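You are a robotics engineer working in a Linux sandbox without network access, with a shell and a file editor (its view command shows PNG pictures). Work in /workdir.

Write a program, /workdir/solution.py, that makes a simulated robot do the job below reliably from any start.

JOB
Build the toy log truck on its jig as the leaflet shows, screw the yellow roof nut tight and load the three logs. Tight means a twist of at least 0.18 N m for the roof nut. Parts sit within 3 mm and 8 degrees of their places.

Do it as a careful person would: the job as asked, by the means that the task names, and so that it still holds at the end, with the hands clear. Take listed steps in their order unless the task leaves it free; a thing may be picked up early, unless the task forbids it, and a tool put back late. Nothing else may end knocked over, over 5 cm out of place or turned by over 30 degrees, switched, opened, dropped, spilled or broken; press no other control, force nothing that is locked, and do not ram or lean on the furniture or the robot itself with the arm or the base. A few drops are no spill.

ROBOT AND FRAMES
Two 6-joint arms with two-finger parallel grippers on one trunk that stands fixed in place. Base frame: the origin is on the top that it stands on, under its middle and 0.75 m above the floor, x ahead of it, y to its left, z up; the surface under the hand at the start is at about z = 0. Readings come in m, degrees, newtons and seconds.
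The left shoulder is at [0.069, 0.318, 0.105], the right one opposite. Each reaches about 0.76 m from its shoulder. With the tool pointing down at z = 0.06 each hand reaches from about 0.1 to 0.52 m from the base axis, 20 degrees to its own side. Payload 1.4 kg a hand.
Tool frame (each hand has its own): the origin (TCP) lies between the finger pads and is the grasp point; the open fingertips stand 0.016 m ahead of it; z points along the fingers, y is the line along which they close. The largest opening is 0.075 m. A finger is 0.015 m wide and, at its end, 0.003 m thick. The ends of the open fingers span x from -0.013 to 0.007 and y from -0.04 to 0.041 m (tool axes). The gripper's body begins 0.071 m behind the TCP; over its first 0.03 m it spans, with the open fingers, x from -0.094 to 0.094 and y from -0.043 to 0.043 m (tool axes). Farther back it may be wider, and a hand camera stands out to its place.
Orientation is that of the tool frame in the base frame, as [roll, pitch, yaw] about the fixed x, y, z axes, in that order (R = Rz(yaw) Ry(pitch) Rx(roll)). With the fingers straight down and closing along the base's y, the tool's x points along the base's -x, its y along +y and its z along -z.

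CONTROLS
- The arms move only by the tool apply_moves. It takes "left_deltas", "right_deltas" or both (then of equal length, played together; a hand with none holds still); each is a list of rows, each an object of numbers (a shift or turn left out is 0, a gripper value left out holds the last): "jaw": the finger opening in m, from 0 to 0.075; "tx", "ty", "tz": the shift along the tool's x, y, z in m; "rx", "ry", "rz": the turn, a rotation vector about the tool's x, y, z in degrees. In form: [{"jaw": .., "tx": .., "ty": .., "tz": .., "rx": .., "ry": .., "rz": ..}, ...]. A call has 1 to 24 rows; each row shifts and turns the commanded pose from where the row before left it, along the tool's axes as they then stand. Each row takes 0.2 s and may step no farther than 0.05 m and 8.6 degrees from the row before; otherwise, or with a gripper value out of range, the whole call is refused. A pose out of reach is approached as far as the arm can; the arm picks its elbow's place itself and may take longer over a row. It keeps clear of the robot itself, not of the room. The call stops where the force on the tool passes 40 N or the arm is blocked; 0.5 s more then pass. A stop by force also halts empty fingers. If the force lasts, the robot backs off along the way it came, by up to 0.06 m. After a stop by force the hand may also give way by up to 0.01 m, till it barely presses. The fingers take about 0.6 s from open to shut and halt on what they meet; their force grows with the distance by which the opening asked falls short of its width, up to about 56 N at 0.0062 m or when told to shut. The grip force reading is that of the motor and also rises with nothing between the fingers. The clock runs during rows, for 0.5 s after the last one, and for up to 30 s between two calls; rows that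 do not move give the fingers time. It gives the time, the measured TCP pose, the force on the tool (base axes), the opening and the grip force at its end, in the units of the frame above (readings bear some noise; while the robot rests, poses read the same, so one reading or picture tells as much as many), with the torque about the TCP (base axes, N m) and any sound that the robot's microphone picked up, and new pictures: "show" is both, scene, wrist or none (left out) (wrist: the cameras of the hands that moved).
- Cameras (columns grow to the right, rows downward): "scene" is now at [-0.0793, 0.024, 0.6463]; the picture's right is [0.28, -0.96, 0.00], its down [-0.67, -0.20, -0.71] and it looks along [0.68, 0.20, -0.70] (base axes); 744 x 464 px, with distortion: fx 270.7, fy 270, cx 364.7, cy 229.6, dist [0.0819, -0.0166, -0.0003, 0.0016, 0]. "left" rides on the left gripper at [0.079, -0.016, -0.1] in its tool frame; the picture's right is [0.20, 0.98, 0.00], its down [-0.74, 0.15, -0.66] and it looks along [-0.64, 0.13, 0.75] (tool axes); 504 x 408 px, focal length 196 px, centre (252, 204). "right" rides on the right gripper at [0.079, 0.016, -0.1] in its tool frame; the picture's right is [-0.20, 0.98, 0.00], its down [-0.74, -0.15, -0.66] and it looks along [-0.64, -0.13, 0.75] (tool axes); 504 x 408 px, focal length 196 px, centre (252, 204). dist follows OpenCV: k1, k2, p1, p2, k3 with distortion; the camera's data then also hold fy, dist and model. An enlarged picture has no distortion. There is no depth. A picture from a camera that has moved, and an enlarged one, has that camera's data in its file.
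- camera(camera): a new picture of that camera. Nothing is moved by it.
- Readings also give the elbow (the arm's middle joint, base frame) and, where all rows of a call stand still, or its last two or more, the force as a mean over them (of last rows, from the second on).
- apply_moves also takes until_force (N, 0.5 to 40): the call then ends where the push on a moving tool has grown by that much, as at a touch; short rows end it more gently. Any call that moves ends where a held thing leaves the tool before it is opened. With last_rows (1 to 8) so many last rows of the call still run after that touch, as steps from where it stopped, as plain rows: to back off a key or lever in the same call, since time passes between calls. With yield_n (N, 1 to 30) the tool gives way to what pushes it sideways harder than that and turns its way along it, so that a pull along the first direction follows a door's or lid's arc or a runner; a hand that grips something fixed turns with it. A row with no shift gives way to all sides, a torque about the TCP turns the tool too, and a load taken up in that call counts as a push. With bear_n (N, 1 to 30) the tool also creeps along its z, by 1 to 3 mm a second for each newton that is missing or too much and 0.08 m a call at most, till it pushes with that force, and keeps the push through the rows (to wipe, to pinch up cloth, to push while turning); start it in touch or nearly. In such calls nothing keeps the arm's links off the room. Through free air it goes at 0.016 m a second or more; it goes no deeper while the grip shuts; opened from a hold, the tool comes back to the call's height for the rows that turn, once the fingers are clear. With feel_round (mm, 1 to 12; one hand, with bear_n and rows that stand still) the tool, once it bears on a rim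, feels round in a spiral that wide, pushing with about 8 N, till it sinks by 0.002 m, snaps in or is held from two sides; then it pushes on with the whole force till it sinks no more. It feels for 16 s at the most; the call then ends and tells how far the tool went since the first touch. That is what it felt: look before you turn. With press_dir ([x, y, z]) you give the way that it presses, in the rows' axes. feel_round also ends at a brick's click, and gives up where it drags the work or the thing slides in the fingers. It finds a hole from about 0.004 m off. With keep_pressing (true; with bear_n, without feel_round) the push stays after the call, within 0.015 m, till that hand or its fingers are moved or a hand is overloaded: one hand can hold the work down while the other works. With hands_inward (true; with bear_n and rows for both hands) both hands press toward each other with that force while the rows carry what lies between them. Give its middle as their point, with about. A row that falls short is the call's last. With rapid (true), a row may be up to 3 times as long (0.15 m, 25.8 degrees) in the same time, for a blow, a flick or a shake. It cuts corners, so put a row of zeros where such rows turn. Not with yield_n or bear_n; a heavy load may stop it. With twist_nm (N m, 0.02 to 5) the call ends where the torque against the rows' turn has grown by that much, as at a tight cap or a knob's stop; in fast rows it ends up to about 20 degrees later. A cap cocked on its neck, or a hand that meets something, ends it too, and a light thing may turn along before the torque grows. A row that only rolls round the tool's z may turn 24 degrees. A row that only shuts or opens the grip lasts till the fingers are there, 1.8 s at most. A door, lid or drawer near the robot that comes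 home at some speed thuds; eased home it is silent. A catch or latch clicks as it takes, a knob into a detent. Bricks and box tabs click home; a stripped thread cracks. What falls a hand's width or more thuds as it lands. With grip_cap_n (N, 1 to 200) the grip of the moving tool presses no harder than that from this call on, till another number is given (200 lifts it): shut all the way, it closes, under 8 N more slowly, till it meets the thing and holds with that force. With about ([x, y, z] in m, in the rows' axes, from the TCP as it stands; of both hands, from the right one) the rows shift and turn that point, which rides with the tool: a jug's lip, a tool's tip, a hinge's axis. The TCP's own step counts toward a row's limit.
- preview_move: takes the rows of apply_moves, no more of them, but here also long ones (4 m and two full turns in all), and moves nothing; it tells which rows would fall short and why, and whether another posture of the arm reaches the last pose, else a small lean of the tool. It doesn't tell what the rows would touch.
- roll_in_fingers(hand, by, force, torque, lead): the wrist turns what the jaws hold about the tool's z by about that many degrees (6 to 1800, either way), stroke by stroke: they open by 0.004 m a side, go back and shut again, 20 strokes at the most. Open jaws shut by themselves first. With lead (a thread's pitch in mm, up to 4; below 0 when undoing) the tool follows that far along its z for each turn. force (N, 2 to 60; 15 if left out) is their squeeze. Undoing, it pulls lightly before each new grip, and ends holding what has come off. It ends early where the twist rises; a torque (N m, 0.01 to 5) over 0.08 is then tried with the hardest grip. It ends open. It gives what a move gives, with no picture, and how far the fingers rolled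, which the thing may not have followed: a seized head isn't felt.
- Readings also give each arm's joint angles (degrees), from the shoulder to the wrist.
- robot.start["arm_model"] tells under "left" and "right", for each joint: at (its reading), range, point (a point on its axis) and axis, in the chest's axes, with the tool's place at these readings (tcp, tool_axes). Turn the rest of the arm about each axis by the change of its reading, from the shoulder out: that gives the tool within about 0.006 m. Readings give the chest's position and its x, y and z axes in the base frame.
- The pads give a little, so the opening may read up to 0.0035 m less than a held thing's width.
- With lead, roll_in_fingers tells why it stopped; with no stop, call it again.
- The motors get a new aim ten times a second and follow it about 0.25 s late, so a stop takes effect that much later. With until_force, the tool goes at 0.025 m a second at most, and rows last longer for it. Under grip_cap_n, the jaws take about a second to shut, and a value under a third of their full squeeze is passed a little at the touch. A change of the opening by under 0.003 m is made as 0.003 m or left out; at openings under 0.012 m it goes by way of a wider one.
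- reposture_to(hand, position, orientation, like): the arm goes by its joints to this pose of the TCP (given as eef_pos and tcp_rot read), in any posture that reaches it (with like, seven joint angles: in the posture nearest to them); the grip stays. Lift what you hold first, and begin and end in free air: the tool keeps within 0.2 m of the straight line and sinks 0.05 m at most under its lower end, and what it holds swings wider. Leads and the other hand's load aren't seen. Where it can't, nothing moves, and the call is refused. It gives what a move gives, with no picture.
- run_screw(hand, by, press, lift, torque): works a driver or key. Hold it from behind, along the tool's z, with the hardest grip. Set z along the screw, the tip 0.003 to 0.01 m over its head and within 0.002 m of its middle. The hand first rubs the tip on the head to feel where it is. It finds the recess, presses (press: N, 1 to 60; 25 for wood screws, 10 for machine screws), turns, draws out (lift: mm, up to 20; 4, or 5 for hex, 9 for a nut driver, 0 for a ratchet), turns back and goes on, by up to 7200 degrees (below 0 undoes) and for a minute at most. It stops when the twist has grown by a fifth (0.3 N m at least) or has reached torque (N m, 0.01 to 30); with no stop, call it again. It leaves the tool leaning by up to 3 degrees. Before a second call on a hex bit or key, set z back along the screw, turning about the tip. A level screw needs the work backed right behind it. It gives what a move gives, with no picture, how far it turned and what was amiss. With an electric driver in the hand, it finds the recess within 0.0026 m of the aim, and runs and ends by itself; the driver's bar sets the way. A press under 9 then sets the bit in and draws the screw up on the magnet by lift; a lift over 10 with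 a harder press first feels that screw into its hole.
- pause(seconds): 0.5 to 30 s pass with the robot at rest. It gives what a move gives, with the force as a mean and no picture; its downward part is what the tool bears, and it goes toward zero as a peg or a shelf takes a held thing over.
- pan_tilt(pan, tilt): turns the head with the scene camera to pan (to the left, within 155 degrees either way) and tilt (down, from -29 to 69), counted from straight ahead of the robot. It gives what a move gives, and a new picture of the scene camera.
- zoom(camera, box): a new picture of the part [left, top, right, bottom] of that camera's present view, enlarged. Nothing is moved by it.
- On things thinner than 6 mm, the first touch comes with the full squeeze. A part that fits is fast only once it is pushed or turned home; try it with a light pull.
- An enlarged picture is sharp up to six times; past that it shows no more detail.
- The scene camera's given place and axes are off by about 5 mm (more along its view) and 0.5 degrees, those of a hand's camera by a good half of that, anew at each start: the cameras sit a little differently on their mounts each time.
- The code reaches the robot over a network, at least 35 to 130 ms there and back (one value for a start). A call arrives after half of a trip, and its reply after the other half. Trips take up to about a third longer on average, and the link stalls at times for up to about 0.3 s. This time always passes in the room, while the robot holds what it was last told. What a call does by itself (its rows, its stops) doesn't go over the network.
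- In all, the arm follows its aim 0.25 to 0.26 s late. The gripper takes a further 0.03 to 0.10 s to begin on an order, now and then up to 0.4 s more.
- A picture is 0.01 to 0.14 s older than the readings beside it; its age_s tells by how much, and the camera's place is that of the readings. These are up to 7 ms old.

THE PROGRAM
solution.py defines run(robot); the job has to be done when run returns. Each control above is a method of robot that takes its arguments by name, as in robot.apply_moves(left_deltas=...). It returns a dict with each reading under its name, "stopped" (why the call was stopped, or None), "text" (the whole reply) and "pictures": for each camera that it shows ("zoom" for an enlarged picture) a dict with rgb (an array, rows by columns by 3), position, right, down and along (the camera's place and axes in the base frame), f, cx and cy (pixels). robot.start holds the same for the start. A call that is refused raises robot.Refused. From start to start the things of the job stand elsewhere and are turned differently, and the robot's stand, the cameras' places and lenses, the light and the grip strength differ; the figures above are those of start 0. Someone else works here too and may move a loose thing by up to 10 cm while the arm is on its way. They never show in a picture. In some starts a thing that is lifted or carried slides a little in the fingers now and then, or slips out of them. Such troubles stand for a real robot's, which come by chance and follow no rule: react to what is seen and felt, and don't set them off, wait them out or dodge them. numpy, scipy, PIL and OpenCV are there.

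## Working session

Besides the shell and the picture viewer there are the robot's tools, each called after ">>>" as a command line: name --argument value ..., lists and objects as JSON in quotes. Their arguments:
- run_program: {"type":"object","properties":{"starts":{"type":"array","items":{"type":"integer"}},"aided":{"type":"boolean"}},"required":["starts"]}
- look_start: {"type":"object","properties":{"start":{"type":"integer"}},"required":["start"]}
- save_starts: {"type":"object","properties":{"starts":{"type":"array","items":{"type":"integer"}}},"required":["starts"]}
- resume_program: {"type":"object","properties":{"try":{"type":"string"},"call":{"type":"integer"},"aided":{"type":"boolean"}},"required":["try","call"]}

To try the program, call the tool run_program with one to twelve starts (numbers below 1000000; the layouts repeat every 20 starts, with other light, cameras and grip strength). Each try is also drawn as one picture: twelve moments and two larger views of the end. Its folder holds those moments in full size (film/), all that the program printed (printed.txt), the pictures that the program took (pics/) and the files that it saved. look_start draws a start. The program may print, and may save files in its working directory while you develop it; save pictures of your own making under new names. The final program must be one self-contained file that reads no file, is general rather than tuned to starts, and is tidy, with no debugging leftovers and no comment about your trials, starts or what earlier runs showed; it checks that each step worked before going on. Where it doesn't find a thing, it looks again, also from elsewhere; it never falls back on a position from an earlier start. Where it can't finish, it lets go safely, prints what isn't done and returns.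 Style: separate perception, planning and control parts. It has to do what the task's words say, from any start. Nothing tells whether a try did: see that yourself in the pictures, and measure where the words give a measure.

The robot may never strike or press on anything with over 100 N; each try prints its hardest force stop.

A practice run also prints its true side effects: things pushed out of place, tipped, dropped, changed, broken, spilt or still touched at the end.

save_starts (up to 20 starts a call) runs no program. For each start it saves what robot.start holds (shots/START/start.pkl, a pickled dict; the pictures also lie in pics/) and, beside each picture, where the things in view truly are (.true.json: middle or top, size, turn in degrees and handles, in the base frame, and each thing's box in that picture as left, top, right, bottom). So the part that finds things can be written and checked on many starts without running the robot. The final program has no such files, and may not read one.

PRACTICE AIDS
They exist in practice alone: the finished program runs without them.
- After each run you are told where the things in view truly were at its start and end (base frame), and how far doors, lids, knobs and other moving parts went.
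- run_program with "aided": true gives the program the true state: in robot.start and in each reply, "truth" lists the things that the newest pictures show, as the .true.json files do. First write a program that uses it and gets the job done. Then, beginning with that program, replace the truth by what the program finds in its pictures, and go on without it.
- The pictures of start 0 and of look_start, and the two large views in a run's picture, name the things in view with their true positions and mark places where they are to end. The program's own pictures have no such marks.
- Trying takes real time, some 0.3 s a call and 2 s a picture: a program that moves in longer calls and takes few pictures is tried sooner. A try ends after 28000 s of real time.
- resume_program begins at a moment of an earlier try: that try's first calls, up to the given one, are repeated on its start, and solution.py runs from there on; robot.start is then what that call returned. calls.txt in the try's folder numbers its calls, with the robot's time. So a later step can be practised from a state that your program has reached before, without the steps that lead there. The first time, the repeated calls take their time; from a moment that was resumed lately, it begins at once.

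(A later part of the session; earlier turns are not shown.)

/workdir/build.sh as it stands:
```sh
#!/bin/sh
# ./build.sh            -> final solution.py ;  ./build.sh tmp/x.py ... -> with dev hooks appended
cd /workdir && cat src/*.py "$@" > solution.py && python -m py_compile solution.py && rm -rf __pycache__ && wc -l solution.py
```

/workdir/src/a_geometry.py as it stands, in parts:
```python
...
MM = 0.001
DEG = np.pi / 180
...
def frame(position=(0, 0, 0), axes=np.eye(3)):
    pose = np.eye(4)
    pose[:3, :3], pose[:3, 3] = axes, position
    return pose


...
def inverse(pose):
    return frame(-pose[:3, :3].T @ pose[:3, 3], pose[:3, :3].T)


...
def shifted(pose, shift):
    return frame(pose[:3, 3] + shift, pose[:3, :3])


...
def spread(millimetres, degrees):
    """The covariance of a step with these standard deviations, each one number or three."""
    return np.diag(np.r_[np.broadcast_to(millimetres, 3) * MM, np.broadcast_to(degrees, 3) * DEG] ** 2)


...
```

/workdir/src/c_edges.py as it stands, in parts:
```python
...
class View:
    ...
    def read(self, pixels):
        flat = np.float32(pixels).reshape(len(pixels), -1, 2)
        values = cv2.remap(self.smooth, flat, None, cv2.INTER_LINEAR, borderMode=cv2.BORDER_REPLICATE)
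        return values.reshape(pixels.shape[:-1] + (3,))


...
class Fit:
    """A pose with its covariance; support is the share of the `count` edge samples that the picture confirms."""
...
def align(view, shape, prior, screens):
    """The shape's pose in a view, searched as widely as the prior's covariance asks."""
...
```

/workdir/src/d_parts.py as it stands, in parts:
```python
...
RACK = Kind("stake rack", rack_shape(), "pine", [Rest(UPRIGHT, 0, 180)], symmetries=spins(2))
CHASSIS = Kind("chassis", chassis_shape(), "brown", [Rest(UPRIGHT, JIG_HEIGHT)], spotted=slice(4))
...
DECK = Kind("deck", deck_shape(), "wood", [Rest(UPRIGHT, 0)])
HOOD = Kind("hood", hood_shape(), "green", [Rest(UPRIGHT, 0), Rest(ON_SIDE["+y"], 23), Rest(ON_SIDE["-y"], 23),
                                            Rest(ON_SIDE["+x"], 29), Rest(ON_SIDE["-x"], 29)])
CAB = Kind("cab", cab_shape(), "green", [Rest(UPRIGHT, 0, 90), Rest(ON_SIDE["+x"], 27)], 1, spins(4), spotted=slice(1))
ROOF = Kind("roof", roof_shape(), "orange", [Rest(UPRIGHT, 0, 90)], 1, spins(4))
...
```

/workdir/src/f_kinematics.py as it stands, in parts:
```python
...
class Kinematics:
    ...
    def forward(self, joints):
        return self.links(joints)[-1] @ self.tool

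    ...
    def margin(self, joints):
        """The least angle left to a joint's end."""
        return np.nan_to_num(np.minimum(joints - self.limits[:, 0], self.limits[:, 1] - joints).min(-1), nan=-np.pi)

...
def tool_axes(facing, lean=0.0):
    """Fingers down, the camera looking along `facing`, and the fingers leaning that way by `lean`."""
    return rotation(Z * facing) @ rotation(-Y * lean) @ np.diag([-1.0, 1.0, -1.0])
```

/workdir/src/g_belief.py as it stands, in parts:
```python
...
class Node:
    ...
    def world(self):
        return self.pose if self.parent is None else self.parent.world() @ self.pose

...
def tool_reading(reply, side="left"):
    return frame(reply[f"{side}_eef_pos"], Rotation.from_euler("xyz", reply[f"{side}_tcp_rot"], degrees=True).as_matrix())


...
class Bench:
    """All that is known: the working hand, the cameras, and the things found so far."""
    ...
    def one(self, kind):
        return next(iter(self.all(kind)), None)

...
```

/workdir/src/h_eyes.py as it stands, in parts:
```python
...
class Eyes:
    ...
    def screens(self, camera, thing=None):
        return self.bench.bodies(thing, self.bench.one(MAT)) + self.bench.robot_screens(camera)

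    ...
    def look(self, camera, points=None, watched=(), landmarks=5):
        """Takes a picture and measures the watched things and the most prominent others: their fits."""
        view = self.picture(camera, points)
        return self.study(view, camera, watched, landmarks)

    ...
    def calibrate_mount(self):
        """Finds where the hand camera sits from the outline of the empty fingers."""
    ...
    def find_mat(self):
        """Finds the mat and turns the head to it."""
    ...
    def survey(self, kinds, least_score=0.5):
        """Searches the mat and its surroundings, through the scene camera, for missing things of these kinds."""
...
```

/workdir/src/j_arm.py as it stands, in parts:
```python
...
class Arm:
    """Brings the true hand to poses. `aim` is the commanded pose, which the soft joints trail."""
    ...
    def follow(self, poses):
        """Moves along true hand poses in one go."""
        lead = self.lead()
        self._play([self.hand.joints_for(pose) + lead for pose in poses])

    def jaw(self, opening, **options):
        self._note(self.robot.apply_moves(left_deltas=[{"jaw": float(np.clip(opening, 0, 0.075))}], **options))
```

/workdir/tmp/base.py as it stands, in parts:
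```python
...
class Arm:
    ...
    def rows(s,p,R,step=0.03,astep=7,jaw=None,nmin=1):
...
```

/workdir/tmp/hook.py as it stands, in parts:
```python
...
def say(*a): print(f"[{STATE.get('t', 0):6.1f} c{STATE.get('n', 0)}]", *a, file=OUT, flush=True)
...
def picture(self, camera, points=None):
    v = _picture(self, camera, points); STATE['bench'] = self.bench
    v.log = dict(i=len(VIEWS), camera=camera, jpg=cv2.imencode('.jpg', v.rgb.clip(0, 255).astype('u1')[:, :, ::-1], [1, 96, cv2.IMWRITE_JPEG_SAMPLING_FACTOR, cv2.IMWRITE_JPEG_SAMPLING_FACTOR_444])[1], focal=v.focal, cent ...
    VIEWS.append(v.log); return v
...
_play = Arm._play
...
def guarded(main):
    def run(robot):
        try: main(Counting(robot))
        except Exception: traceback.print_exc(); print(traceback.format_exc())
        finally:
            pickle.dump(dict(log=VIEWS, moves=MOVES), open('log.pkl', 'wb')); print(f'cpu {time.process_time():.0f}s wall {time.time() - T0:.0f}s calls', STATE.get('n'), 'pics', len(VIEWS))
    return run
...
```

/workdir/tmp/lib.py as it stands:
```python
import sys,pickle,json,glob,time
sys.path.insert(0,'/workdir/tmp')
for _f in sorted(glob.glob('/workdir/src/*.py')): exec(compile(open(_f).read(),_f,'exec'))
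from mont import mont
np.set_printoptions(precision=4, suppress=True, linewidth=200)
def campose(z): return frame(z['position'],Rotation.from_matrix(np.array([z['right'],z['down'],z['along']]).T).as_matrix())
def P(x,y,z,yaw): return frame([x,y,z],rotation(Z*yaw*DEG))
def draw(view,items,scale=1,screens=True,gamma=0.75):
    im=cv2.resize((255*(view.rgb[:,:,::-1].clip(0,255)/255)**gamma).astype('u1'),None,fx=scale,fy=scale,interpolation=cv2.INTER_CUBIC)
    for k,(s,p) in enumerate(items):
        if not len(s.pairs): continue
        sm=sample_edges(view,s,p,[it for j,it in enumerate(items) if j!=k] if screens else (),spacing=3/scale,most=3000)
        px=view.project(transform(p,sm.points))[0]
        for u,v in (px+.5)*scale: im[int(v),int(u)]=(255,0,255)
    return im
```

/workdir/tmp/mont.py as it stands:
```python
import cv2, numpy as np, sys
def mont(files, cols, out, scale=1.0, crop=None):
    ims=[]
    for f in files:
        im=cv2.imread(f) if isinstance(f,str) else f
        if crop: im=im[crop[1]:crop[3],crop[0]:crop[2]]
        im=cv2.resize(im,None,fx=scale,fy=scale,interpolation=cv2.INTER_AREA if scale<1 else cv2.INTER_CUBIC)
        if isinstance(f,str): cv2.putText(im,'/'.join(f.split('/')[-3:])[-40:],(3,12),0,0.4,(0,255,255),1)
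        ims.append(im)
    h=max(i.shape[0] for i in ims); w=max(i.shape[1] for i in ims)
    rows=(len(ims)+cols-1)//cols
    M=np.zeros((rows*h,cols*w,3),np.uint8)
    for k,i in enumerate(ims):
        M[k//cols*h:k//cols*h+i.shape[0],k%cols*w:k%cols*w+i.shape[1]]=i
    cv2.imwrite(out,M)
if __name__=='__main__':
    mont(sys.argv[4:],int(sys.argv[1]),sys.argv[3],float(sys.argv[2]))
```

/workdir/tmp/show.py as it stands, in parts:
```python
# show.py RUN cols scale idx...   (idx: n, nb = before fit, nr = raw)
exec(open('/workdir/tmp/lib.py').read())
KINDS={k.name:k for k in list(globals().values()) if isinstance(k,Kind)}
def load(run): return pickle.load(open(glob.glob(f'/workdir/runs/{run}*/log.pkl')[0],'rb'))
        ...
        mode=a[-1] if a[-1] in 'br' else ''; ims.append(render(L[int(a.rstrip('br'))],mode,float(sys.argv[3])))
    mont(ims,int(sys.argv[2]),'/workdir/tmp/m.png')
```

```bash
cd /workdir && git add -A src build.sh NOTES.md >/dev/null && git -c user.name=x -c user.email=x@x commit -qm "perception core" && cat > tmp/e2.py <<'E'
def main(robot):
    bench = Bench(robot.start); eyes = Eyes(robot, bench); arm = Arm(robot, bench); k = bench.kinematics
    def pol(a, r, z, f=None, lean=15): return frame([.06 + r * np.cos(a * DEG), .3 + r * np.sin(a * DEG), z], tool_axes((a if f is None else f) * DEG, lean * DEG))
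    def go(p):
        q0, q1 = k.inverse(bench.hand.pose), k.inverse(p); assert k.margin(q1) > .03, q1 / DEG
        n = int(np.abs(q1 - q0).max() / (5 * DEG)) + 2
        arm.follow([k.forward(q0 + (q1 - q0) * s) for s in np.linspace(0, 1, n)[1:]])
    p = bench.hand.pose; a0 = np.arctan2(p[1, 3] - .3, p[0, 3] - .06) / DEG
    arm.follow([shifted(p, Z * .03)]); go(pol(a0, .33, .21, lean=18)); go(pol(75, .33, .21, lean=18))
    say('mat', eyes.find_mat())
    eyes.survey((CHASSIS, RACK, CAB, DECK, HOOD, ROOF))
    go(pol(5, .27, .19, lean=10)); eyes.look('left', landmarks=9)
    for w in (.025, .075):
        arm.jaw(w); eyes.calibrate_mount()
    go(pol(15, .28, .14, 0, lean=10)); eyes.look('left', landmarks=9)
    rng = np.random.default_rng(0); q0 = k.inverse(arm.aim); q = q0.copy(); rows = []; way = np.ones(6)
    for i in range(70):
        off = (q - q0) / DEG
        way = np.where(np.abs(off) > 1.6, -np.sign(off), np.where(rng.random(6) < .15, -way, way))
        q = q + way * rng.choice([0, .1, .2, .4, .8], 6) * DEG
        arm._play([q]); v = eyes.picture('left'); ch = bench.one(CHASSIS)
        f = align(v, ch.shape, Fit(ch.world(), spread(3, 1)), eyes.screens('left', ch))
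        true = ch.world() @ inverse(f.pose) @ bench.hand.pose
        rows.append(dict(aim=q.copy(), read=bench.hand.joints.copy(), rep=k.inverse(tool_reading(arm.reply)), true=k.inverse(true), s=f.support, force=arm.reply['left_force'], pose=true))
    pickle.dump(rows, open('rows.pkl', 'wb')); say(arm.reply['text']); say({a: b for a, b in arm.reply.items() if a not in ('text', 'pictures')})
run = guarded(main)
E
./build.sh tmp/hook.py tmp/e2.py
```

```text
bash: git: command not found
cat: tmp/e2.py: No such file or directory
```

>>> run_program --starts '[0,1]'

```text
start 0: the program crashed; ended at 0 s after 0 calls; force stops 0; side effects: none; picture: runs/010_start0/film.png
truly, at the start (base frame, m): wheel set middle [0.262, 0.529, 0.035], turned -90.0 degrees; wheel set middle [0.262, 0.614, 0.035], turned -90.0 degrees; wheel set middle [0.262, 0.699, 0.035], turned -90.0 degrees; truck deck middle [0.377, 0.631, 0.019], turned -90.0 degrees; truck cab middle [0.482, 0.623, 0.043], turned 61.0 degrees; truck hood middle [0.449, 0.395, 0.025], turned 136.0 degrees; cab roof middle [0.472, 0.732, 0.019], turned -90.0 degrees; exhaust stack middle [0.44, 0.154, 0.033], turned -134.0 degrees; load stake middle [0.247, 0.08, 0.039], turned -90.0 degrees; load stake middle [0.297, 0.08, 0.039], turned -90.0 degrees; load stake middle [0.347, 0.08, 0.039], turned -90.0 degrees; load stake middle [0.397, 0.08, 0.039], turned -90.0 degrees; toy log middle [0.267, -0.032, 0.02], turned -148.0 degrees; toy log middle [0.337, -0.032, 0.02], turned -148.0 degrees; toy log middle [0.407, -0.032, 0.02], turned -147.0 degrees; roof nut middle [0.234, 0.382, 0.022], turned -67.0 degrees
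truly, at the end (base frame, m): wheel set middle [0.262, 0.529, 0.035], turned -90.0 degrees; wheel set middle [0.262, 0.614, 0.035], turned -90.0 degrees; wheel set middle [0.262, 0.699, 0.035], turned -90.0 degrees; truck deck middle [0.377, 0.631, 0.019], turned -90.0 degrees; truck cab middle [0.482, 0.623, 0.043], turned 61.0 degrees; truck hood middle [0.449, 0.395, 0.025], turned 136.0 degrees; cab roof middle [0.472, 0.732, 0.019], turned -90.0 degrees; exhaust stack middle [0.44, 0.154, 0.033], turned -134.0 degrees; load stake middle [0.247, 0.08, 0.039], turned -90.0 degrees; load stake middle [0.297, 0.08, 0.039], turned -90.0 degrees; load stake middle [0.347, 0.08, 0.039], turned -90.0 degrees; load stake middle [0.397, 0.08, 0.039], turned -90.0 degrees; toy log middle [0.267, -0.032, 0.02], turned -148.0 degrees; toy log middle [0.337, -0.032, 0.02], turned -148.0 degrees; toy log middle [0.407, -0.032, 0.02], turned -147.0 degrees; roof nut middle [0.234, 0.382, 0.022], turned -67.0 degrees
Traceback (most recent call last):
KeyError: 'run'

start 1: the program crashed; ended at 0 s after 0 calls; force stops 0; side effects: none; picture: runs/010_start1/film.png
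truly, at the start (base frame, m): wheel set middle [0.262, 0.529, 0.035], turned -90.0 degrees; wheel set middle [0.262, 0.614, 0.035], turned -90.0 degrees; wheel set middle [0.262, 0.699, 0.035], turned -90.0 degrees; truck deck middle [0.37, 0.661, 0.019], turned 87.0 degrees; truck cab middle [0.441, 0.37, 0.043], turned -1.0 degrees; truck hood middle [0.486, 0.44, 0.025], turned -5.0 degrees; cab roof middle [0.492, 0.645, 0.019], turned -11.0 degrees; exhaust stack middle [0.462, 0.129, 0.033], turned 177.0 degrees; load stake middle [0.247, 0.08, 0.039], turned -90.0 degrees; load stake middle [0.297, 0.08, 0.039], turned -90.0 degrees; load stake middle [0.347, 0.08, 0.039], turned -90.0 degrees; load stake middle [0.397, 0.08, 0.039], turned -90.0 degrees; toy log middle [0.267, -0.032, 0.02], turned -151.0 degrees; toy log middle [0.337, -0.032, 0.02], turned -150.0 degrees; toy log middle [0.407, -0.032, 0.02], turned -148.0 degrees; roof nut middle [0.271, 0.184, 0.022], turned -90.0 degrees
truly, at the end (base frame, m): wheel set middle [0.262, 0.529, 0.035], turned -90.0 degrees; wheel set middle [0.262, 0.614, 0.035], turned -90.0 degrees; wheel set middle [0.262, 0.699, 0.035], turned -90.0 degrees; truck deck middle [0.37, 0.661, 0.019], turned 87.0 degrees; truck cab middle [0.441, 0.37, 0.043], turned -1.0 degrees; truck hood middle [0.486, 0.44, 0.025], turned -5.0 degrees; cab roof middle [0.492, 0.645, 0.019], turned -11.0 degrees; exhaust stack middle [0.462, 0.129, 0.033], turned 177.0 degrees; load stake middle [0.247, 0.08, 0.039], turned -90.0 degrees; load stake middle [0.297, 0.08, 0.039], turned -90.0 degrees; load stake middle [0.347, 0.08, 0.039], turned -90.0 degrees; load stake middle [0.397, 0.08, 0.039], turned -90.0 degrees;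 toy log middle [0.267, -0.032, 0.02], turned -151.0 degrees; toy log middle [0.337, -0.032, 0.02], turned -150.0 degrees; toy log middle [0.407, -0.032, 0.02], turned -148.0 degrees; roof nut middle [0.271, 0.184, 0.022], turned -90.0 degrees
Traceback (most recent call last):
KeyError: 'run'
```

```bash
cd /workdir && mkdir -p backup && cp -r src backup/src_0810
cat > tmp/e2.py <<'E'
def main(robot):
    bench = Bench(robot.start); eyes = Eyes(robot, bench); arm = Arm(robot, bench); k = bench.kinematics
    def pol(a, r, z, f=None, lean=15): return frame([.06 + r * np.cos(a * DEG), .3 + r * np.sin(a * DEG), z], tool_axes((a if f is None else f) * DEG, lean * DEG))
    def go(p):
        q0, q1 = k.inverse(bench.hand.pose), k.inverse(p); assert k.margin(q1) > .03, q1 / DEG
        n = int(np.abs(q1 - q0).max() / (5 * DEG)) + 2
        arm.follow([k.forward(q0 + (q1 - q0) * s) for s in np.linspace(0, 1, n)[1:]])
    p = bench.hand.pose; a0 = np.arctan2(p[1, 3] - .3, p[0, 3] - .06) / DEG
    arm.follow([shifted(p, Z * .03)]); go(pol(a0, .33, .21, lean=18)); go(pol(75, .33, .21, lean=18))
    say('mat', eyes.find_mat())
    eyes.survey((CHASSIS, RACK, CAB, DECK, HOOD, ROOF))
    go(pol(5, .27, .19, lean=10)); eyes.look('left', landmarks=9)
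    for w in (.025, .075):
        arm.jaw(w); eyes.calibrate_mount()
    go(pol(20, .28, .155, 0, lean=10)); eyes.look('left', landmarks=9)
    rng = np.random.default_rng(0); q0 = k.inverse(arm.aim); q = q0.copy(); rows = []; way = np.ones(6)
    for i in range(70):
        off = (q - q0) / DEG
        way = np.where(np.abs(off) > 1.3, -np.sign(off), np.where(rng.random(6) < .15, -way, way))
        q = q + way * rng.choice([0, .1, .2, .4, .6], 6) * DEG
        arm._play([q]); v = eyes.picture('left'); ch = bench.one(CHASSIS)
        f = align(v, ch.shape, Fit(ch.world(), spread(3, 1)), eyes.screens('left', ch))
        true = ch.world() @ inverse(f.pose) @ bench.hand.pose
        rows.append(dict(aim=q.copy(), read=bench.hand.joints.copy(), rep=k.inverse(tool_reading(arm.reply)), true=k.inverse(true), s=f.support, force=arm.reply['left_force'], pose=true))
    pickle.dump(rows, open('rows.pkl', 'wb')); say(arm.reply['text']); say({a: b for a, b in arm.reply.items() if a not in ('text', 'pictures')})
run = guarded(main)
E
cat > build.sh <<'E'
#!/bin/sh
# ./build.sh            -> final solution.py ;  ./build.sh tmp/x.py ... -> with dev hooks appended
cd /workdir && cat src/*.py "$@" > tmp/candidate.py && (cd tmp && python -c "import runpy; runpy.run_path('candidate.py')['run']") && cp tmp/candidate.py solution.py && wc -l solution.py
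E
./build.sh tmp/hook.py tmp/e2.py
```

```text
1429 solution.py
```

>>> run_program --starts '[0,1]'

```text
start 0: the program ran to its end; ended at 104 s after 160 calls; force stops 0; side effects: none; picture: runs/011_start0/film.png
truly, at the start (base frame, m): wheel set middle [0.262, 0.529, 0.035], turned -90.0 degrees; wheel set middle [0.262, 0.614, 0.035], turned -90.0 degrees; wheel set middle [0.262, 0.699, 0.035], turned -90.0 degrees; truck deck middle [0.377, 0.631, 0.019], turned -90.0 degrees; truck cab middle [0.482, 0.623, 0.043], turned 61.0 degrees; truck hood middle [0.449, 0.395, 0.025], turned 136.0 degrees; cab roof middle [0.472, 0.732, 0.019], turned -90.0 degrees; exhaust stack middle [0.44, 0.154, 0.033], turned -134.0 degrees; load stake middle [0.247, 0.08, 0.039], turned -90.0 degrees; load stake middle [0.297, 0.08, 0.039], turned -90.0 degrees; load stake middle [0.347, 0.08, 0.039], turned -90.0 degrees; load stake middle [0.397, 0.08, 0.039], turned -90.0 degrees; toy log middle [0.267, -0.032, 0.02], turned -148.0 degrees; toy log middle [0.337, -0.032, 0.02], turned -148.0 degrees; toy log middle [0.407, -0.032, 0.02], turned -147.0 degrees; roof nut middle [0.234, 0.382, 0.022], turned -67.0 degrees
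truly, at the end (base frame, m): wheel set middle [0.262, 0.529, 0.035], turned -90.0 degrees; wheel set middle [0.262, 0.614, 0.035], turned -90.0 degrees; wheel set middle [0.262, 0.699, 0.035], turned -90.0 degrees; truck deck middle [0.377, 0.631, 0.019], turned -90.0 degrees; truck cab middle [0.482, 0.623, 0.043], turned 61.0 degrees; truck hood middle [0.449, 0.395, 0.025], turned 136.0 degrees; cab roof middle [0.472, 0.732, 0.019], turned -90.0 degrees; exhaust stack middle [0.44, 0.154, 0.033], turned -134.0 degrees; load stake middle [0.247, 0.08, 0.039], turned -90.0 degrees; load stake middle [0.297, 0.08, 0.039], turned -90.0 degrees; load stake middle [0.347, 0.08, 0.039], turned -90.0 degrees; load stake middle [0.397, 0.08, 0.039], turned -90.0 degrees; toy log middle [0.267, -0.032, 0.02], turned -148.0 degrees; toy log middle [0.337, -0.032, 0.02], turned -148.0 degrees; toy log middle [0.407, -0.032, 0.02], turned -147.0 degrees; roof nut middle [0.234, 0.382, 0.022], turned -67.0 degrees
cpu 25s wall 111s calls 160 pics 81

start 1: the program ran to its end; ended at 97 s after 160 calls; force stops 0; side effects: none; picture: runs/011_start1/film.png
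truly, at the start (base frame, m): wheel set middle [0.262, 0.529, 0.035], turned -90.0 degrees; wheel set middle [0.262, 0.614, 0.035], turned -90.0 degrees; wheel set middle [0.262, 0.699, 0.035], turned -90.0 degrees; truck deck middle [0.37, 0.661, 0.019], turned 87.0 degrees; truck cab middle [0.441, 0.37, 0.043], turned -1.0 degrees; truck hood middle [0.486, 0.44, 0.025], turned -5.0 degrees; cab roof middle [0.492, 0.645, 0.019], turned -11.0 degrees; exhaust stack middle [0.462, 0.129, 0.033], turned 177.0 degrees; load stake middle [0.247, 0.08, 0.039], turned -90.0 degrees; load stake middle [0.297, 0.08, 0.039], turned -90.0 degrees; load stake middle [0.347, 0.08, 0.039], turned -90.0 degrees; load stake middle [0.397, 0.08, 0.039], turned -90.0 degrees; toy log middle [0.267, -0.032, 0.02], turned -151.0 degrees; toy log middle [0.337, -0.032, 0.02], turned -150.0 degrees; toy log middle [0.407, -0.032, 0.02], turned -148.0 degrees; roof nut middle [0.271, 0.184, 0.022], turned -90.0 degrees
truly, at the end (base frame, m): wheel set middle [0.262, 0.529, 0.035], turned -90.0 degrees; wheel set middle [0.262, 0.614, 0.035], turned -90.0 degrees; wheel set middle [0.262, 0.699, 0.035], turned -90.0 degrees; truck deck middle [0.37, 0.661, 0.019], turned 87.0 degrees; truck cab middle [0.441, 0.37, 0.043], turned -1.0 degrees; truck hood middle [0.486, 0.44, 0.025], turned -5.0 degrees; cab roof middle [0.492, 0.645, 0.019], turned -11.0 degrees; exhaust stack middle [0.462, 0.129, 0.033], turned 177.0 degrees; load stake middle [0.247, 0.08, 0.039], turned -90.0 degrees; load stake middle [0.297, 0.08, 0.039], turned -90.0 degrees; load stake middle [0.347, 0.08, 0.039], turned -90.0 degrees; load stake middle [0.397, 0.08, 0.039], turned -90.0 degrees;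 toy log middle [0.267, -0.032, 0.02], turned -151.0 degrees; toy log middle [0.337, -0.032, 0.02], turned -150.0 degrees; toy log middle [0.407, -0.032, 0.02], turned -148.0 degrees; roof nut middle [0.271, 0.184, 0.022], turned -90.0 degrees
cpu 22s wall 106s calls 160 pics 81
```

```bash
cd /workdir && tail -12 runs/011_start0/log.txt | cut -c1-900; python -c "import matplotlib" ; cat > tmp/t20.py <<'E'
exec(open('/workdir/tmp/lib.py').read())
def plot(series,title,w=420,h=230):
    im=np.full((h,w,3),255,'u1'); allv=np.concatenate(series); lo,hi=allv.min(),allv.max()
    for g in np.arange(np.ceil(lo*2)/2,hi,.5): y=int(h-10-(g-lo)/(hi-lo)*(h-30)); cv2.line(im,(0,y),(w,y),(225,225,225))
    for s,c in zip(series,[(0,0,0),(0,0,255),(255,0,0),(0,160,0)]):
        pts=np.c_[np.linspace(5,w-5,len(s)),h-10-(s-lo)/(hi-lo)*(h-30)].astype('i4'); cv2.polylines(im,[pts],False,c,1,cv2.LINE_AA)
    cv2.putText(im,title,(3,12),0,.45,(0,0,0)); return im
ims=[]
for r in ('011_start0','011_start1'):
    R=pickle.load(open(f'/workdir/runs/{r}/rows.pkl','rb')); A,Q,T,P_=[np.array([x[k] for x in R])/DEG for k in ('aim','read','true','rep')]
    print('rep-read',np.abs(P_-Q).max(0),'support',np.mean([x['s'] for x in R]))
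    for j in range(6):
        best=None
        for f in np.arange(0,1.2,.02):
            q=[A[0,j]]
            for a in A[1:,j]: q.append(np.clip(q[-1],a-f,a+f))
            e=(Q[:,j]-q)[5:]
            if best is None or e.std()<best[0]: best=(e.std(),f,e.mean())
        print(j+1,'rms %.3f f %.2f sag %.2f'%best,'true-read std %.3f'%(T-Q)[:,j].std())
        ims.append(plot([A[:,j]-A[:,j].mean(),Q[:,j]-A[:,j].mean(),T[:,j]-(T-Q)[:,j].mean()-A[:,j].mean()],f'{r} J{j+1} aim black, read red, true blue'))
mont(ims,3,'/workdir/tmp/m.png')
E
python tmp/t20.py
```

```text
right_tcp_rot: [179.7, -2.3, 180.0]
right_force: [0.5, -0.2, -0.4]
right_moment: [0.0, 0.0, 0.02]
right_width: 0.075
right_grip_force: 0.1
right_joint angles: [0.4, 26.7, 0.0, 73.5, 82.2, 89.7, 0.3]
right_elbow: [0.199, -0.299, 0.3407]
left joints allow a turn about the tool's z of: [100.0, -150.0]
chest position: [0.0, 0.0, 0.1054]
chest axes: [[1.0, 0.0, 0.0], [0.0, 1.0, 0.0], [0.0, 0.0, 1.0]]
head pan, tilt: [31.6, 50.6]
[ 103.6 c160] {'stopped': None, 'time': 103.6, 'left_eef_pos': [0.3188, 0.3931, 0.1448], 'left_tcp_rot': [-177.5, 8.7, 178.7], 'left_force': [5.3, 1.7, 1.9], 'left_moment': [-0.07, 0.09, 0.13], 'left_width': 0.0746, 'left_grip_force': 0.0, 'left_joint angles': [-19.8, 3.0, 0.0, 96.0, 73.7, 84.6, -20.9], 'left_elbow': [0.0919, 0.311, 0.369], 'right_eef_pos': [0.3967, -0.2964, 0.1185], 'right_tcp_rot': [179.7, -2.3, 180.0], 'right_force': [0.5, -0.2, -0.4], 'right_moment': [0.0, 0.0, 0.02], 'right_width': 0.075, 'right_grip_force': 0.1, 'right_joint angles': [0.4, 26.7, 0.0, 73.5, 82.2, 89.7, 0.3], 'right_elbow': [0.199, -0.299, 0.3407], "left joints allow a turn about the tool's z of": [100.0, -150.0], 'chest position': [0.0, 0.0, 0.1054], 'chest axes': [[1.0, 0.0, 0.0], [0.0, 1.0, 0.0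], [0.0, 0.0, 1.0]], 'head pan, tilt': [31.6, 50.6]}
rep-read [0.3271 0.1926 0.1911 0.1712 0.2271 0.1926] support 0.6969783120266995
1 rms 0.119 f 0.12 sag -0.03 true-read std 0.132
2 rms 0.157 f 0.18 sag 0.14 true-read std 0.107
3 rms 0.171 f 0.08 sag -0.22 true-read std 0.146
4 rms 0.132 f 0.16 sag 0.14 true-read std 0.117
5 rms 0.101 f 0.22 sag -0.07 true-read std 0.122
6 rms 0.142 f 0.16 sag 0.01 true-read std 0.113
rep-read [0.2205 0.1416 0.2022 0.1838 0.294  0.1578] support 0.6315884191164227
1 rms 0.162 f 0.14 sag 0.06 true-read std 0.159
2 rms 0.167 f 0.18 sag 0.11 true-read std 0.152
3 rms 0.180 f 0.20 sag -0.23 true-read std 0.200
4 rms 0.158 f 0.16 sag 0.21 true-read std 0.151
5 rms 0.117 f 0.18 sag 0.04 true-read std 0.156
6 rms 0.156 f 0.14 sag 0.03 true-read std 0.140Traceback (most recent call last):
  File "<string>", line 1, in <module>
    import matplotlib
ModuleNotFoundError: No module named 'matplotlib'
```

View /workdir/tmp/m.png

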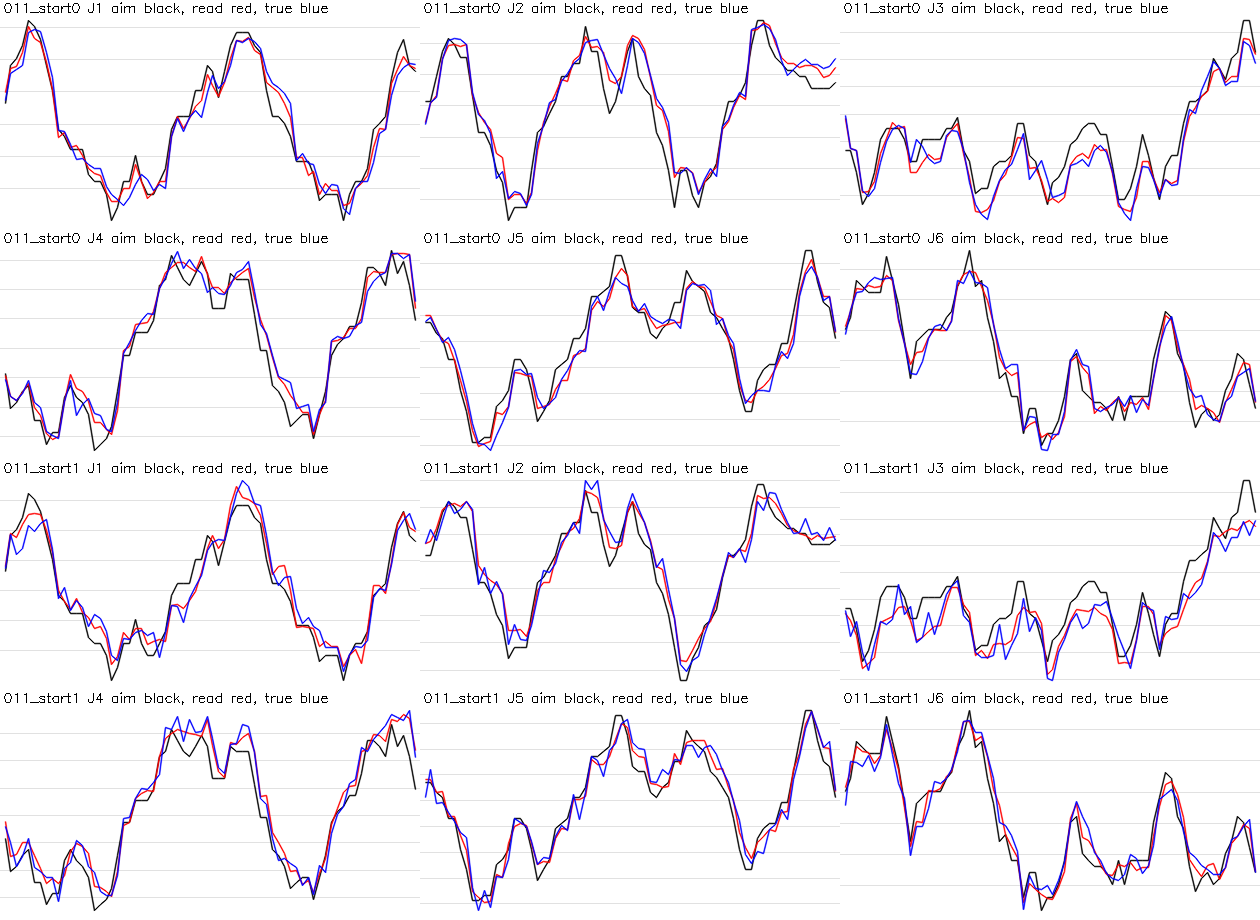

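```bash
cd /workdir && cat > tmp/t21.py <<'E'
exec(open('/workdir/tmp/lib.py').read())
np.set_printoptions(precision=2)
for r in ('011_start0','011_start1'):
    R=pickle.load(open(f'/workdir/runs/{r}/rows.pkl','rb')); A,Q,T,P_=[np.array([x[k] for x in R])/DEG for k in ('aim','read','true','rep')]
    print('std read-rep',(Q-P_).std(0),'mean',(Q-P_).mean(0))
    for j in range(6):
        dA=np.diff(A[:,j]); 
        def reg(y,*xs):
            M=np.c_[tuple(xs)+(np.ones(len(y)),)]; c=np.linalg.lstsq(M,y,rcond=None)[0]; return c,round((y-M@c).std(),3)
        print(j+1,'settle~dA,lead',*reg((Q-P_)[1:,j],dA,(A-P_)[1:,j]),' true-read~dA,lead,(read-rep)',*reg((T-Q)[1:,j],dA,(A-Q)[1:,j],(Q-P_)[1:,j]),' dQ~dA,lead0',*reg(np.diff(Q[:,j]),dA,(A-Q)[:-1,j]))
    k=Bench(pickle.load(open('/workdir/shots/0/start.pkl','rb'))).kinematics
    F=lambda W:np.array([k.forward(q*DEG)[:3,3] for q in W])/MM
    print('cart aim-read',(F(A)-F(Q)).std(0),'true-read',(F(T)-F(Q)).std(0),'read-rep',(F(Q)-F(P_)).std(0),'true-rep',(F(T)-F(P_)).std(0))
    print((F(Q)-F(P_))[10:22].T)
E
python tmp/t21.py; grep -n "age_s" -r runs/011_start0/pics/05*.json | head -5; sed -n 40,46p runs/011_start0/calls.txt | cut -c1-200
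```

```text
std read-rep [0.06 0.05 0.07 0.05 0.04 0.05] mean [-0.05 -0.03  0.02  0.03 -0.04 -0.08]
1 settle~dA,lead [-0.07  0.22 -0.05] 0.048  true-read~dA,lead,(read-rep) [-0.27 -0.1   0.23  1.54] 0.097  dQ~dA,lead0 [ 0.76  0.51 -0.01] 0.103
2 settle~dA,lead [-0.    0.03 -0.02] 0.05  true-read~dA,lead,(read-rep) [-0.03  0.   -0.5  -0.46] 0.104  dQ~dA,lead0 [0.6  0.62 0.09] 0.136
3 settle~dA,lead [-0.01  0.09 -0.  ] 0.065  true-read~dA,lead,(read-rep) [-0.02 -0.06 -0.73  0.77] 0.138  dQ~dA,lead0 [ 0.75  0.5  -0.11] 0.145
4 settle~dA,lead [-0.04  0.11  0.04] 0.049  true-read~dA,lead,(read-rep) [-0.04 -0.06 -0.52  0.13] 0.113  dQ~dA,lead0 [0.66 0.72 0.09] 0.124
5 settle~dA,lead [-0.06  0.1  -0.04] 0.041  true-read~dA,lead,(read-rep) [-0.07 -0.14  0.14  2.  ] 0.111  dQ~dA,lead0 [ 0.65  0.56 -0.04] 0.108
6 settle~dA,lead [-0.05  0.07 -0.07] 0.045  true-read~dA,lead,(read-rep) [ 0.   -0.09  0.16  0.88] 0.11  dQ~dA,lead0 [ 0.63  0.72 -0.01] 0.136
cart aim-read [0.89 0.92 1.1 ] true-read [0.22 0.57 0.25] read-rep [0.22 0.27 0.18] true-rep [0.26 0.63 0.23]
[[-1.13 -0.34 -0.58 -0.32 -0.42 -0.19  0.01 -0.33 -0.17 -0.48 -0.29 -0.35]
 [ 0.02  0.46  1.4   0.11  0.16  0.42  0.15  0.07  0.01  0.45  0.21  0.11]
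 [-0.07  0.52  0.25  0.1  -0.17 -0.01  0.   -0.04 -0.    0.14  0.07 -0.03]]
std read-rep [0.05 0.05 0.06 0.06 0.05 0.05] mean [-0.04 -0.01 -0.04  0.02 -0.05  0.02]
1 settle~dA,lead [ 0.01  0.03 -0.04] 0.054  true-read~dA,lead,(read-rep) [-0.19  0.02 -0.16  1.77] 0.149  dQ~dA,lead0 [0.79 0.39 0.02] 0.135
2 settle~dA,lead [-0.04  0.08  0.  ] 0.05  true-read~dA,lead,(read-rep) [-0.01 -0.02 -0.43  0.2 ] 0.151  dQ~dA,lead0 [0.61 0.56 0.07] 0.121
3 settle~dA,lead [-0.01  0.03 -0.05] 0.064  true-read~dA,lead,(read-rep) [-0.08  0.07 -0.32  0.22] 0.199  dQ~dA,lead0 [ 0.62  0.45 -0.12] 0.149
4 settle~dA,lead [-0.02  0.09  0.03] 0.056  true-read~dA,lead,(read-rep) [-0.1   0.09 -0.13  0.12] 0.15  dQ~dA,lead0 [0.6  0.72 0.15] 0.132
5 settle~dA,lead [-0.06  0.09 -0.05] 0.044  true-read~dA,lead,(read-rep) [-0.06 -0.07 -0.31  0.61] 0.148  dQ~dA,lead0 [0.71 0.57 0.02] 0.123
6 settle~dA,lead [-0.02  0.07  0.02] 0.046  true-read~dA,lead,(read-rep) [-0.   -0.07 -0.63 -0.75] 0.133  dQ~dA,lead0 [0.7  0.68 0.01] 0.141
cart aim-read [1.02 0.92 1.11] true-read [0.32 0.62 0.31] read-rep [0.19 0.23 0.17] true-rep [0.33 0.6  0.34]
[[ 0.17 -0.07  0.06  0.13  0.06  0.77  0.01 -0.12 -0.    0.12  0.03 -0.29]
 [-0.11 -0.13  0.13 -0.14 -0.06  0.53  0.03  0.57  0.02  0.03  0.12 -0.46]
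 [ 0.38  0.13  0.23  0.02  0.08 -0.1  -0.05  0.21 -0.42  0.17  0.29  0.24]]
runs/011_start0/pics/051_zoom.json:1:{"position": [0.2302, 0.3847, 0.2396], "right": [-0.1965, 0.9765, -0.0878], "down": [0.5603, 0.1854, 0.8072], "along": [0.8046, 0.1094, -0.5836], "f": 196.3, "cx": 252.0, "cy": 204.0, "age_s": 0.05}
runs/011_start0/pics/053_zoom.json:1:{"position": [0.2296, 0.385, 0.2391], "right": [-0.1995, 0.9759, -0.0886], "down": [0.5608, 0.1878, 0.8063], "along": [0.8035, 0.1112, -0.5848], "f": 196.3, "cx": 252.0, "cy": 204.0, "age_s": 0.036}
runs/011_start0/pics/055_zoom.json:1:{"position": [0.228, 0.3847, 0.2405], "right": [-0.2064, 0.9747, -0.0851], "down": [0.5509, 0.1876, 0.8132], "along": [0.8086, 0.1209, -0.5757], "f": 196.3, "cx": 252.0, "cy": 204.0, "age_s": 0.023}
runs/011_start0/pics/058_zoom.json:1:{"position": [0.2289, 0.3859, 0.2402], "right": [-0.2121, 0.9744, -0.0735], "down": [0.5484, 0.181, 0.8163], "along": [0.8088, 0.1329, -0.5729], "f": 196.3, "cx": 252.0, "cy": 204.0, "age_s": 0.042}
40 41.8 s zoom
41 42.8 s apply_moves
42 42.9 s zoom
43 43.8 s apply_moves
44 43.9 s zoom
45 44.8 s apply_moves
46 44.9 s zoom
```

```bash
cd /workdir && python - <<'E'
s=open('tmp/e2.py').read()
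s=s[:s.index('    rng = np.random')]+'''    rng = np.random.default_rng(0); ch = bench.one(CHASSIS)
    def rd(r): return np.array(r['left_eef_pos']) / MM
    def seen():
        v = eyes.picture('left'); f = align(v, ch.shape, Fit(ch.world(), spread(3, 1)), eyes.screens('left', ch))
        return (ch.world() @ inverse(f.pose) @ bench.hand.pose)[:3, 3] / MM, k.forward(bench.hand.joints)[:3, 3] / MM
    for i in range(6):
        r = robot.apply_moves(left_deltas=[{'ty': .003 * (-1) ** i, 'tz': .002 * (-1) ** (i // 2)}]); p = rd(r); out = []
        for _ in range(3):
            t, q = seen(); out.append((t - p, q - p)); robot.pause(seconds=.5)
        say('true', *[o[0] for o in out], 'read', *[o[1] for o in out])
    for name, rows in (('one zero row', [{}]), ('5 zero rows', [{}] * 5)):
        P = np.array([rd(robot.apply_moves(left_deltas=rows)) for _ in range(12)]); say(name, 'std', P.std(0), 'diff', np.diff(P, axis=0).std(0))
    for name, n, tail in (('1 row', 1, 0), ('1 row+3', 1, 3), ('5 rows', 5, 0), ('5 rows+3', 5, 3)):
        P = []
        for _ in range(8):
            robot.apply_moves(left_deltas=[{'tz': -.006}]); a = rd(robot.apply_moves(left_deltas=[{'tz': .003 / n}] * n + [{}] * tail))
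            P.append(np.r_[a, rd(robot.apply_moves(left_deltas=[{'tz': .003 / n}] * n + [{}] * tail)) - a])
        say(name, 'mean', np.mean(P, 0), 'std', np.std(P, 0))
run = guarded(main)
'''
open('tmp/e3.py','w').write(s)
E
./build.sh tmp/hook.py tmp/e3.py
```

```text
1437 solution.py
```

>>> run_program --starts '[1]'

```text
start 1: the program ran to its end; ended at 206 s after 182 calls; force stops 0; side effects: none; picture: runs/012_start1/film.png
truly, at the start (base frame, m): wheel set middle [0.262, 0.529, 0.035], turned -90.0 degrees; wheel set middle [0.262, 0.614, 0.035], turned -90.0 degrees; wheel set middle [0.262, 0.699, 0.035], turned -90.0 degrees; truck deck middle [0.37, 0.661, 0.019], turned 87.0 degrees; truck cab middle [0.441, 0.37, 0.043], turned -1.0 degrees; truck hood middle [0.486, 0.44, 0.025], turned -5.0 degrees; cab roof middle [0.492, 0.645, 0.019], turned -11.0 degrees; exhaust stack middle [0.462, 0.129, 0.033], turned 177.0 degrees; load stake middle [0.247, 0.08, 0.039], turned -90.0 degrees; load stake middle [0.297, 0.08, 0.039], turned -90.0 degrees; load stake middle [0.347, 0.08, 0.039], turned -90.0 degrees; load stake middle [0.397, 0.08, 0.039], turned -90.0 degrees; toy log middle [0.267, -0.032, 0.02], turned -151.0 degrees; toy log middle [0.337, -0.032, 0.02], turned -150.0 degrees; toy log middle [0.407, -0.032, 0.02], turned -148.0 degrees; roof nut middle [0.271, 0.184, 0.022], turned -90.0 degrees
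truly, at the end (base frame, m): wheel set middle [0.262, 0.529, 0.035], turned -90.0 degrees; wheel set middle [0.262, 0.614, 0.035], turned -90.0 degrees; wheel set middle [0.262, 0.699, 0.035], turned -90.0 degrees; truck deck middle [0.37, 0.661, 0.019], turned 87.0 degrees; truck cab middle [0.441, 0.37, 0.043], turned -1.0 degrees; truck hood middle [0.486, 0.44, 0.025], turned -5.0 degrees; cab roof middle [0.492, 0.645, 0.019], turned -11.0 degrees; exhaust stack middle [0.462, 0.129, 0.033], turned 177.0 degrees; load stake middle [0.247, 0.08, 0.039], turned -90.0 degrees; load stake middle [0.297, 0.08, 0.039], turned -90.0 degrees; load stake middle [0.347, 0.08, 0.039], turned -90.0 degrees; load stake middle [0.397, 0.08, 0.039], turned -90.0 degrees; toy log middle [0.267, -0.032, 0.02], turned -151.0 degrees; toy log middle [0.337, -0.032, 0.02], turned -150.0 degrees; toy log middle [0.407, -0.032, 0.02], turned -148.0 degrees; roof nut middle [0.271, 0.184, 0.022], turned -90.0 degrees
cpu 17s wall 160s calls 182 pics 29
```

```bash
cd /workdir && tail -12 runs/012_start1/log.txt | cut -c1-250
```

```text
[  29.8 c27] true [ 1.28 -5.96 -1.86] [ 1.19 -5.88 -1.89] [ 1.13 -5.66 -2.1 ] read [-0.16  0.    0.1 ] [-0.16  0.01  0.1 ] [-0.17  0.01  0.1 ]
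[  29.8 c34] true [ 1.16 -4.73 -1.89] [ 0.92 -4.73 -1.92] [ 1.12 -4.67 -2.07] read [-0.02 -0.    0.07] [-0.02 -0.01 -0.03] [-0.02 -0.01 -0.03]
[  29.8 c41] true [ 1.58 -6.16 -1.28] [ 1.77 -6.15 -0.92] [ 1.61 -5.82 -1.3 ] read [ 0.16 -0.1   0.68] [ 0.29 -0.16  0.83] [ 0.3  -0.15  0.85]
[  29.8 c48] true [ 0.9  -5.07 -2.09] [ 1.64 -5.15 -1.82] [ 1.03 -5.17 -1.99] read [0.1  0.12 0.37] [0.11 0.12 0.38] [0.12 0.12 0.39]
[  29.8 c55] true [ 0.84 -5.76 -2.08] [ 0.87 -5.88 -1.94] [ 0.81 -5.77 -1.97] read [-0.11 -0.05  0.3 ] [-0.11 -0.03  0.3 ] [-0.1  -0.03  0.31]
[  29.8 c62] true [ 1.07 -4.58 -1.93] [ 1.01 -4.42 -2.37] [ 1.04 -4.81 -1.99] read [ 0.26 -0.59  0.18] [ 0.24 -0.55  0.06] [ 0.25 -0.56  0.06]
[  29.8 c74] one zero row std [0.04 0.08 0.05] diff [0.03 0.06 0.04]
[  29.8 c86] 5 zero rows std [0.05 0.1  0.05] diff [0.03 0.04 0.03]
[  29.8 c110] 1 row mean [318.05 400.09 154.69   0.61  -0.09  -2.67] std [0.38 0.52 0.73 0.8  0.39 0.46]
[  29.8 c134] 1 row+3 mean [318.25 399.65 155.83   0.29   0.12  -2.81] std [0.48 0.4  0.54 0.42 0.28 0.87]
[  29.8 c158] 5 rows mean [318.31 399.45 154.91   0.62   0.46  -2.57] std [0.57 0.43 0.53 0.59 0.81 1.26]
[  29.8 c182] 5 rows+3 mean [318.28 399.51 155.4    0.24  -0.34  -2.74] std [0.33 0.31 0.38 0.3  0.51 0.57]
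```

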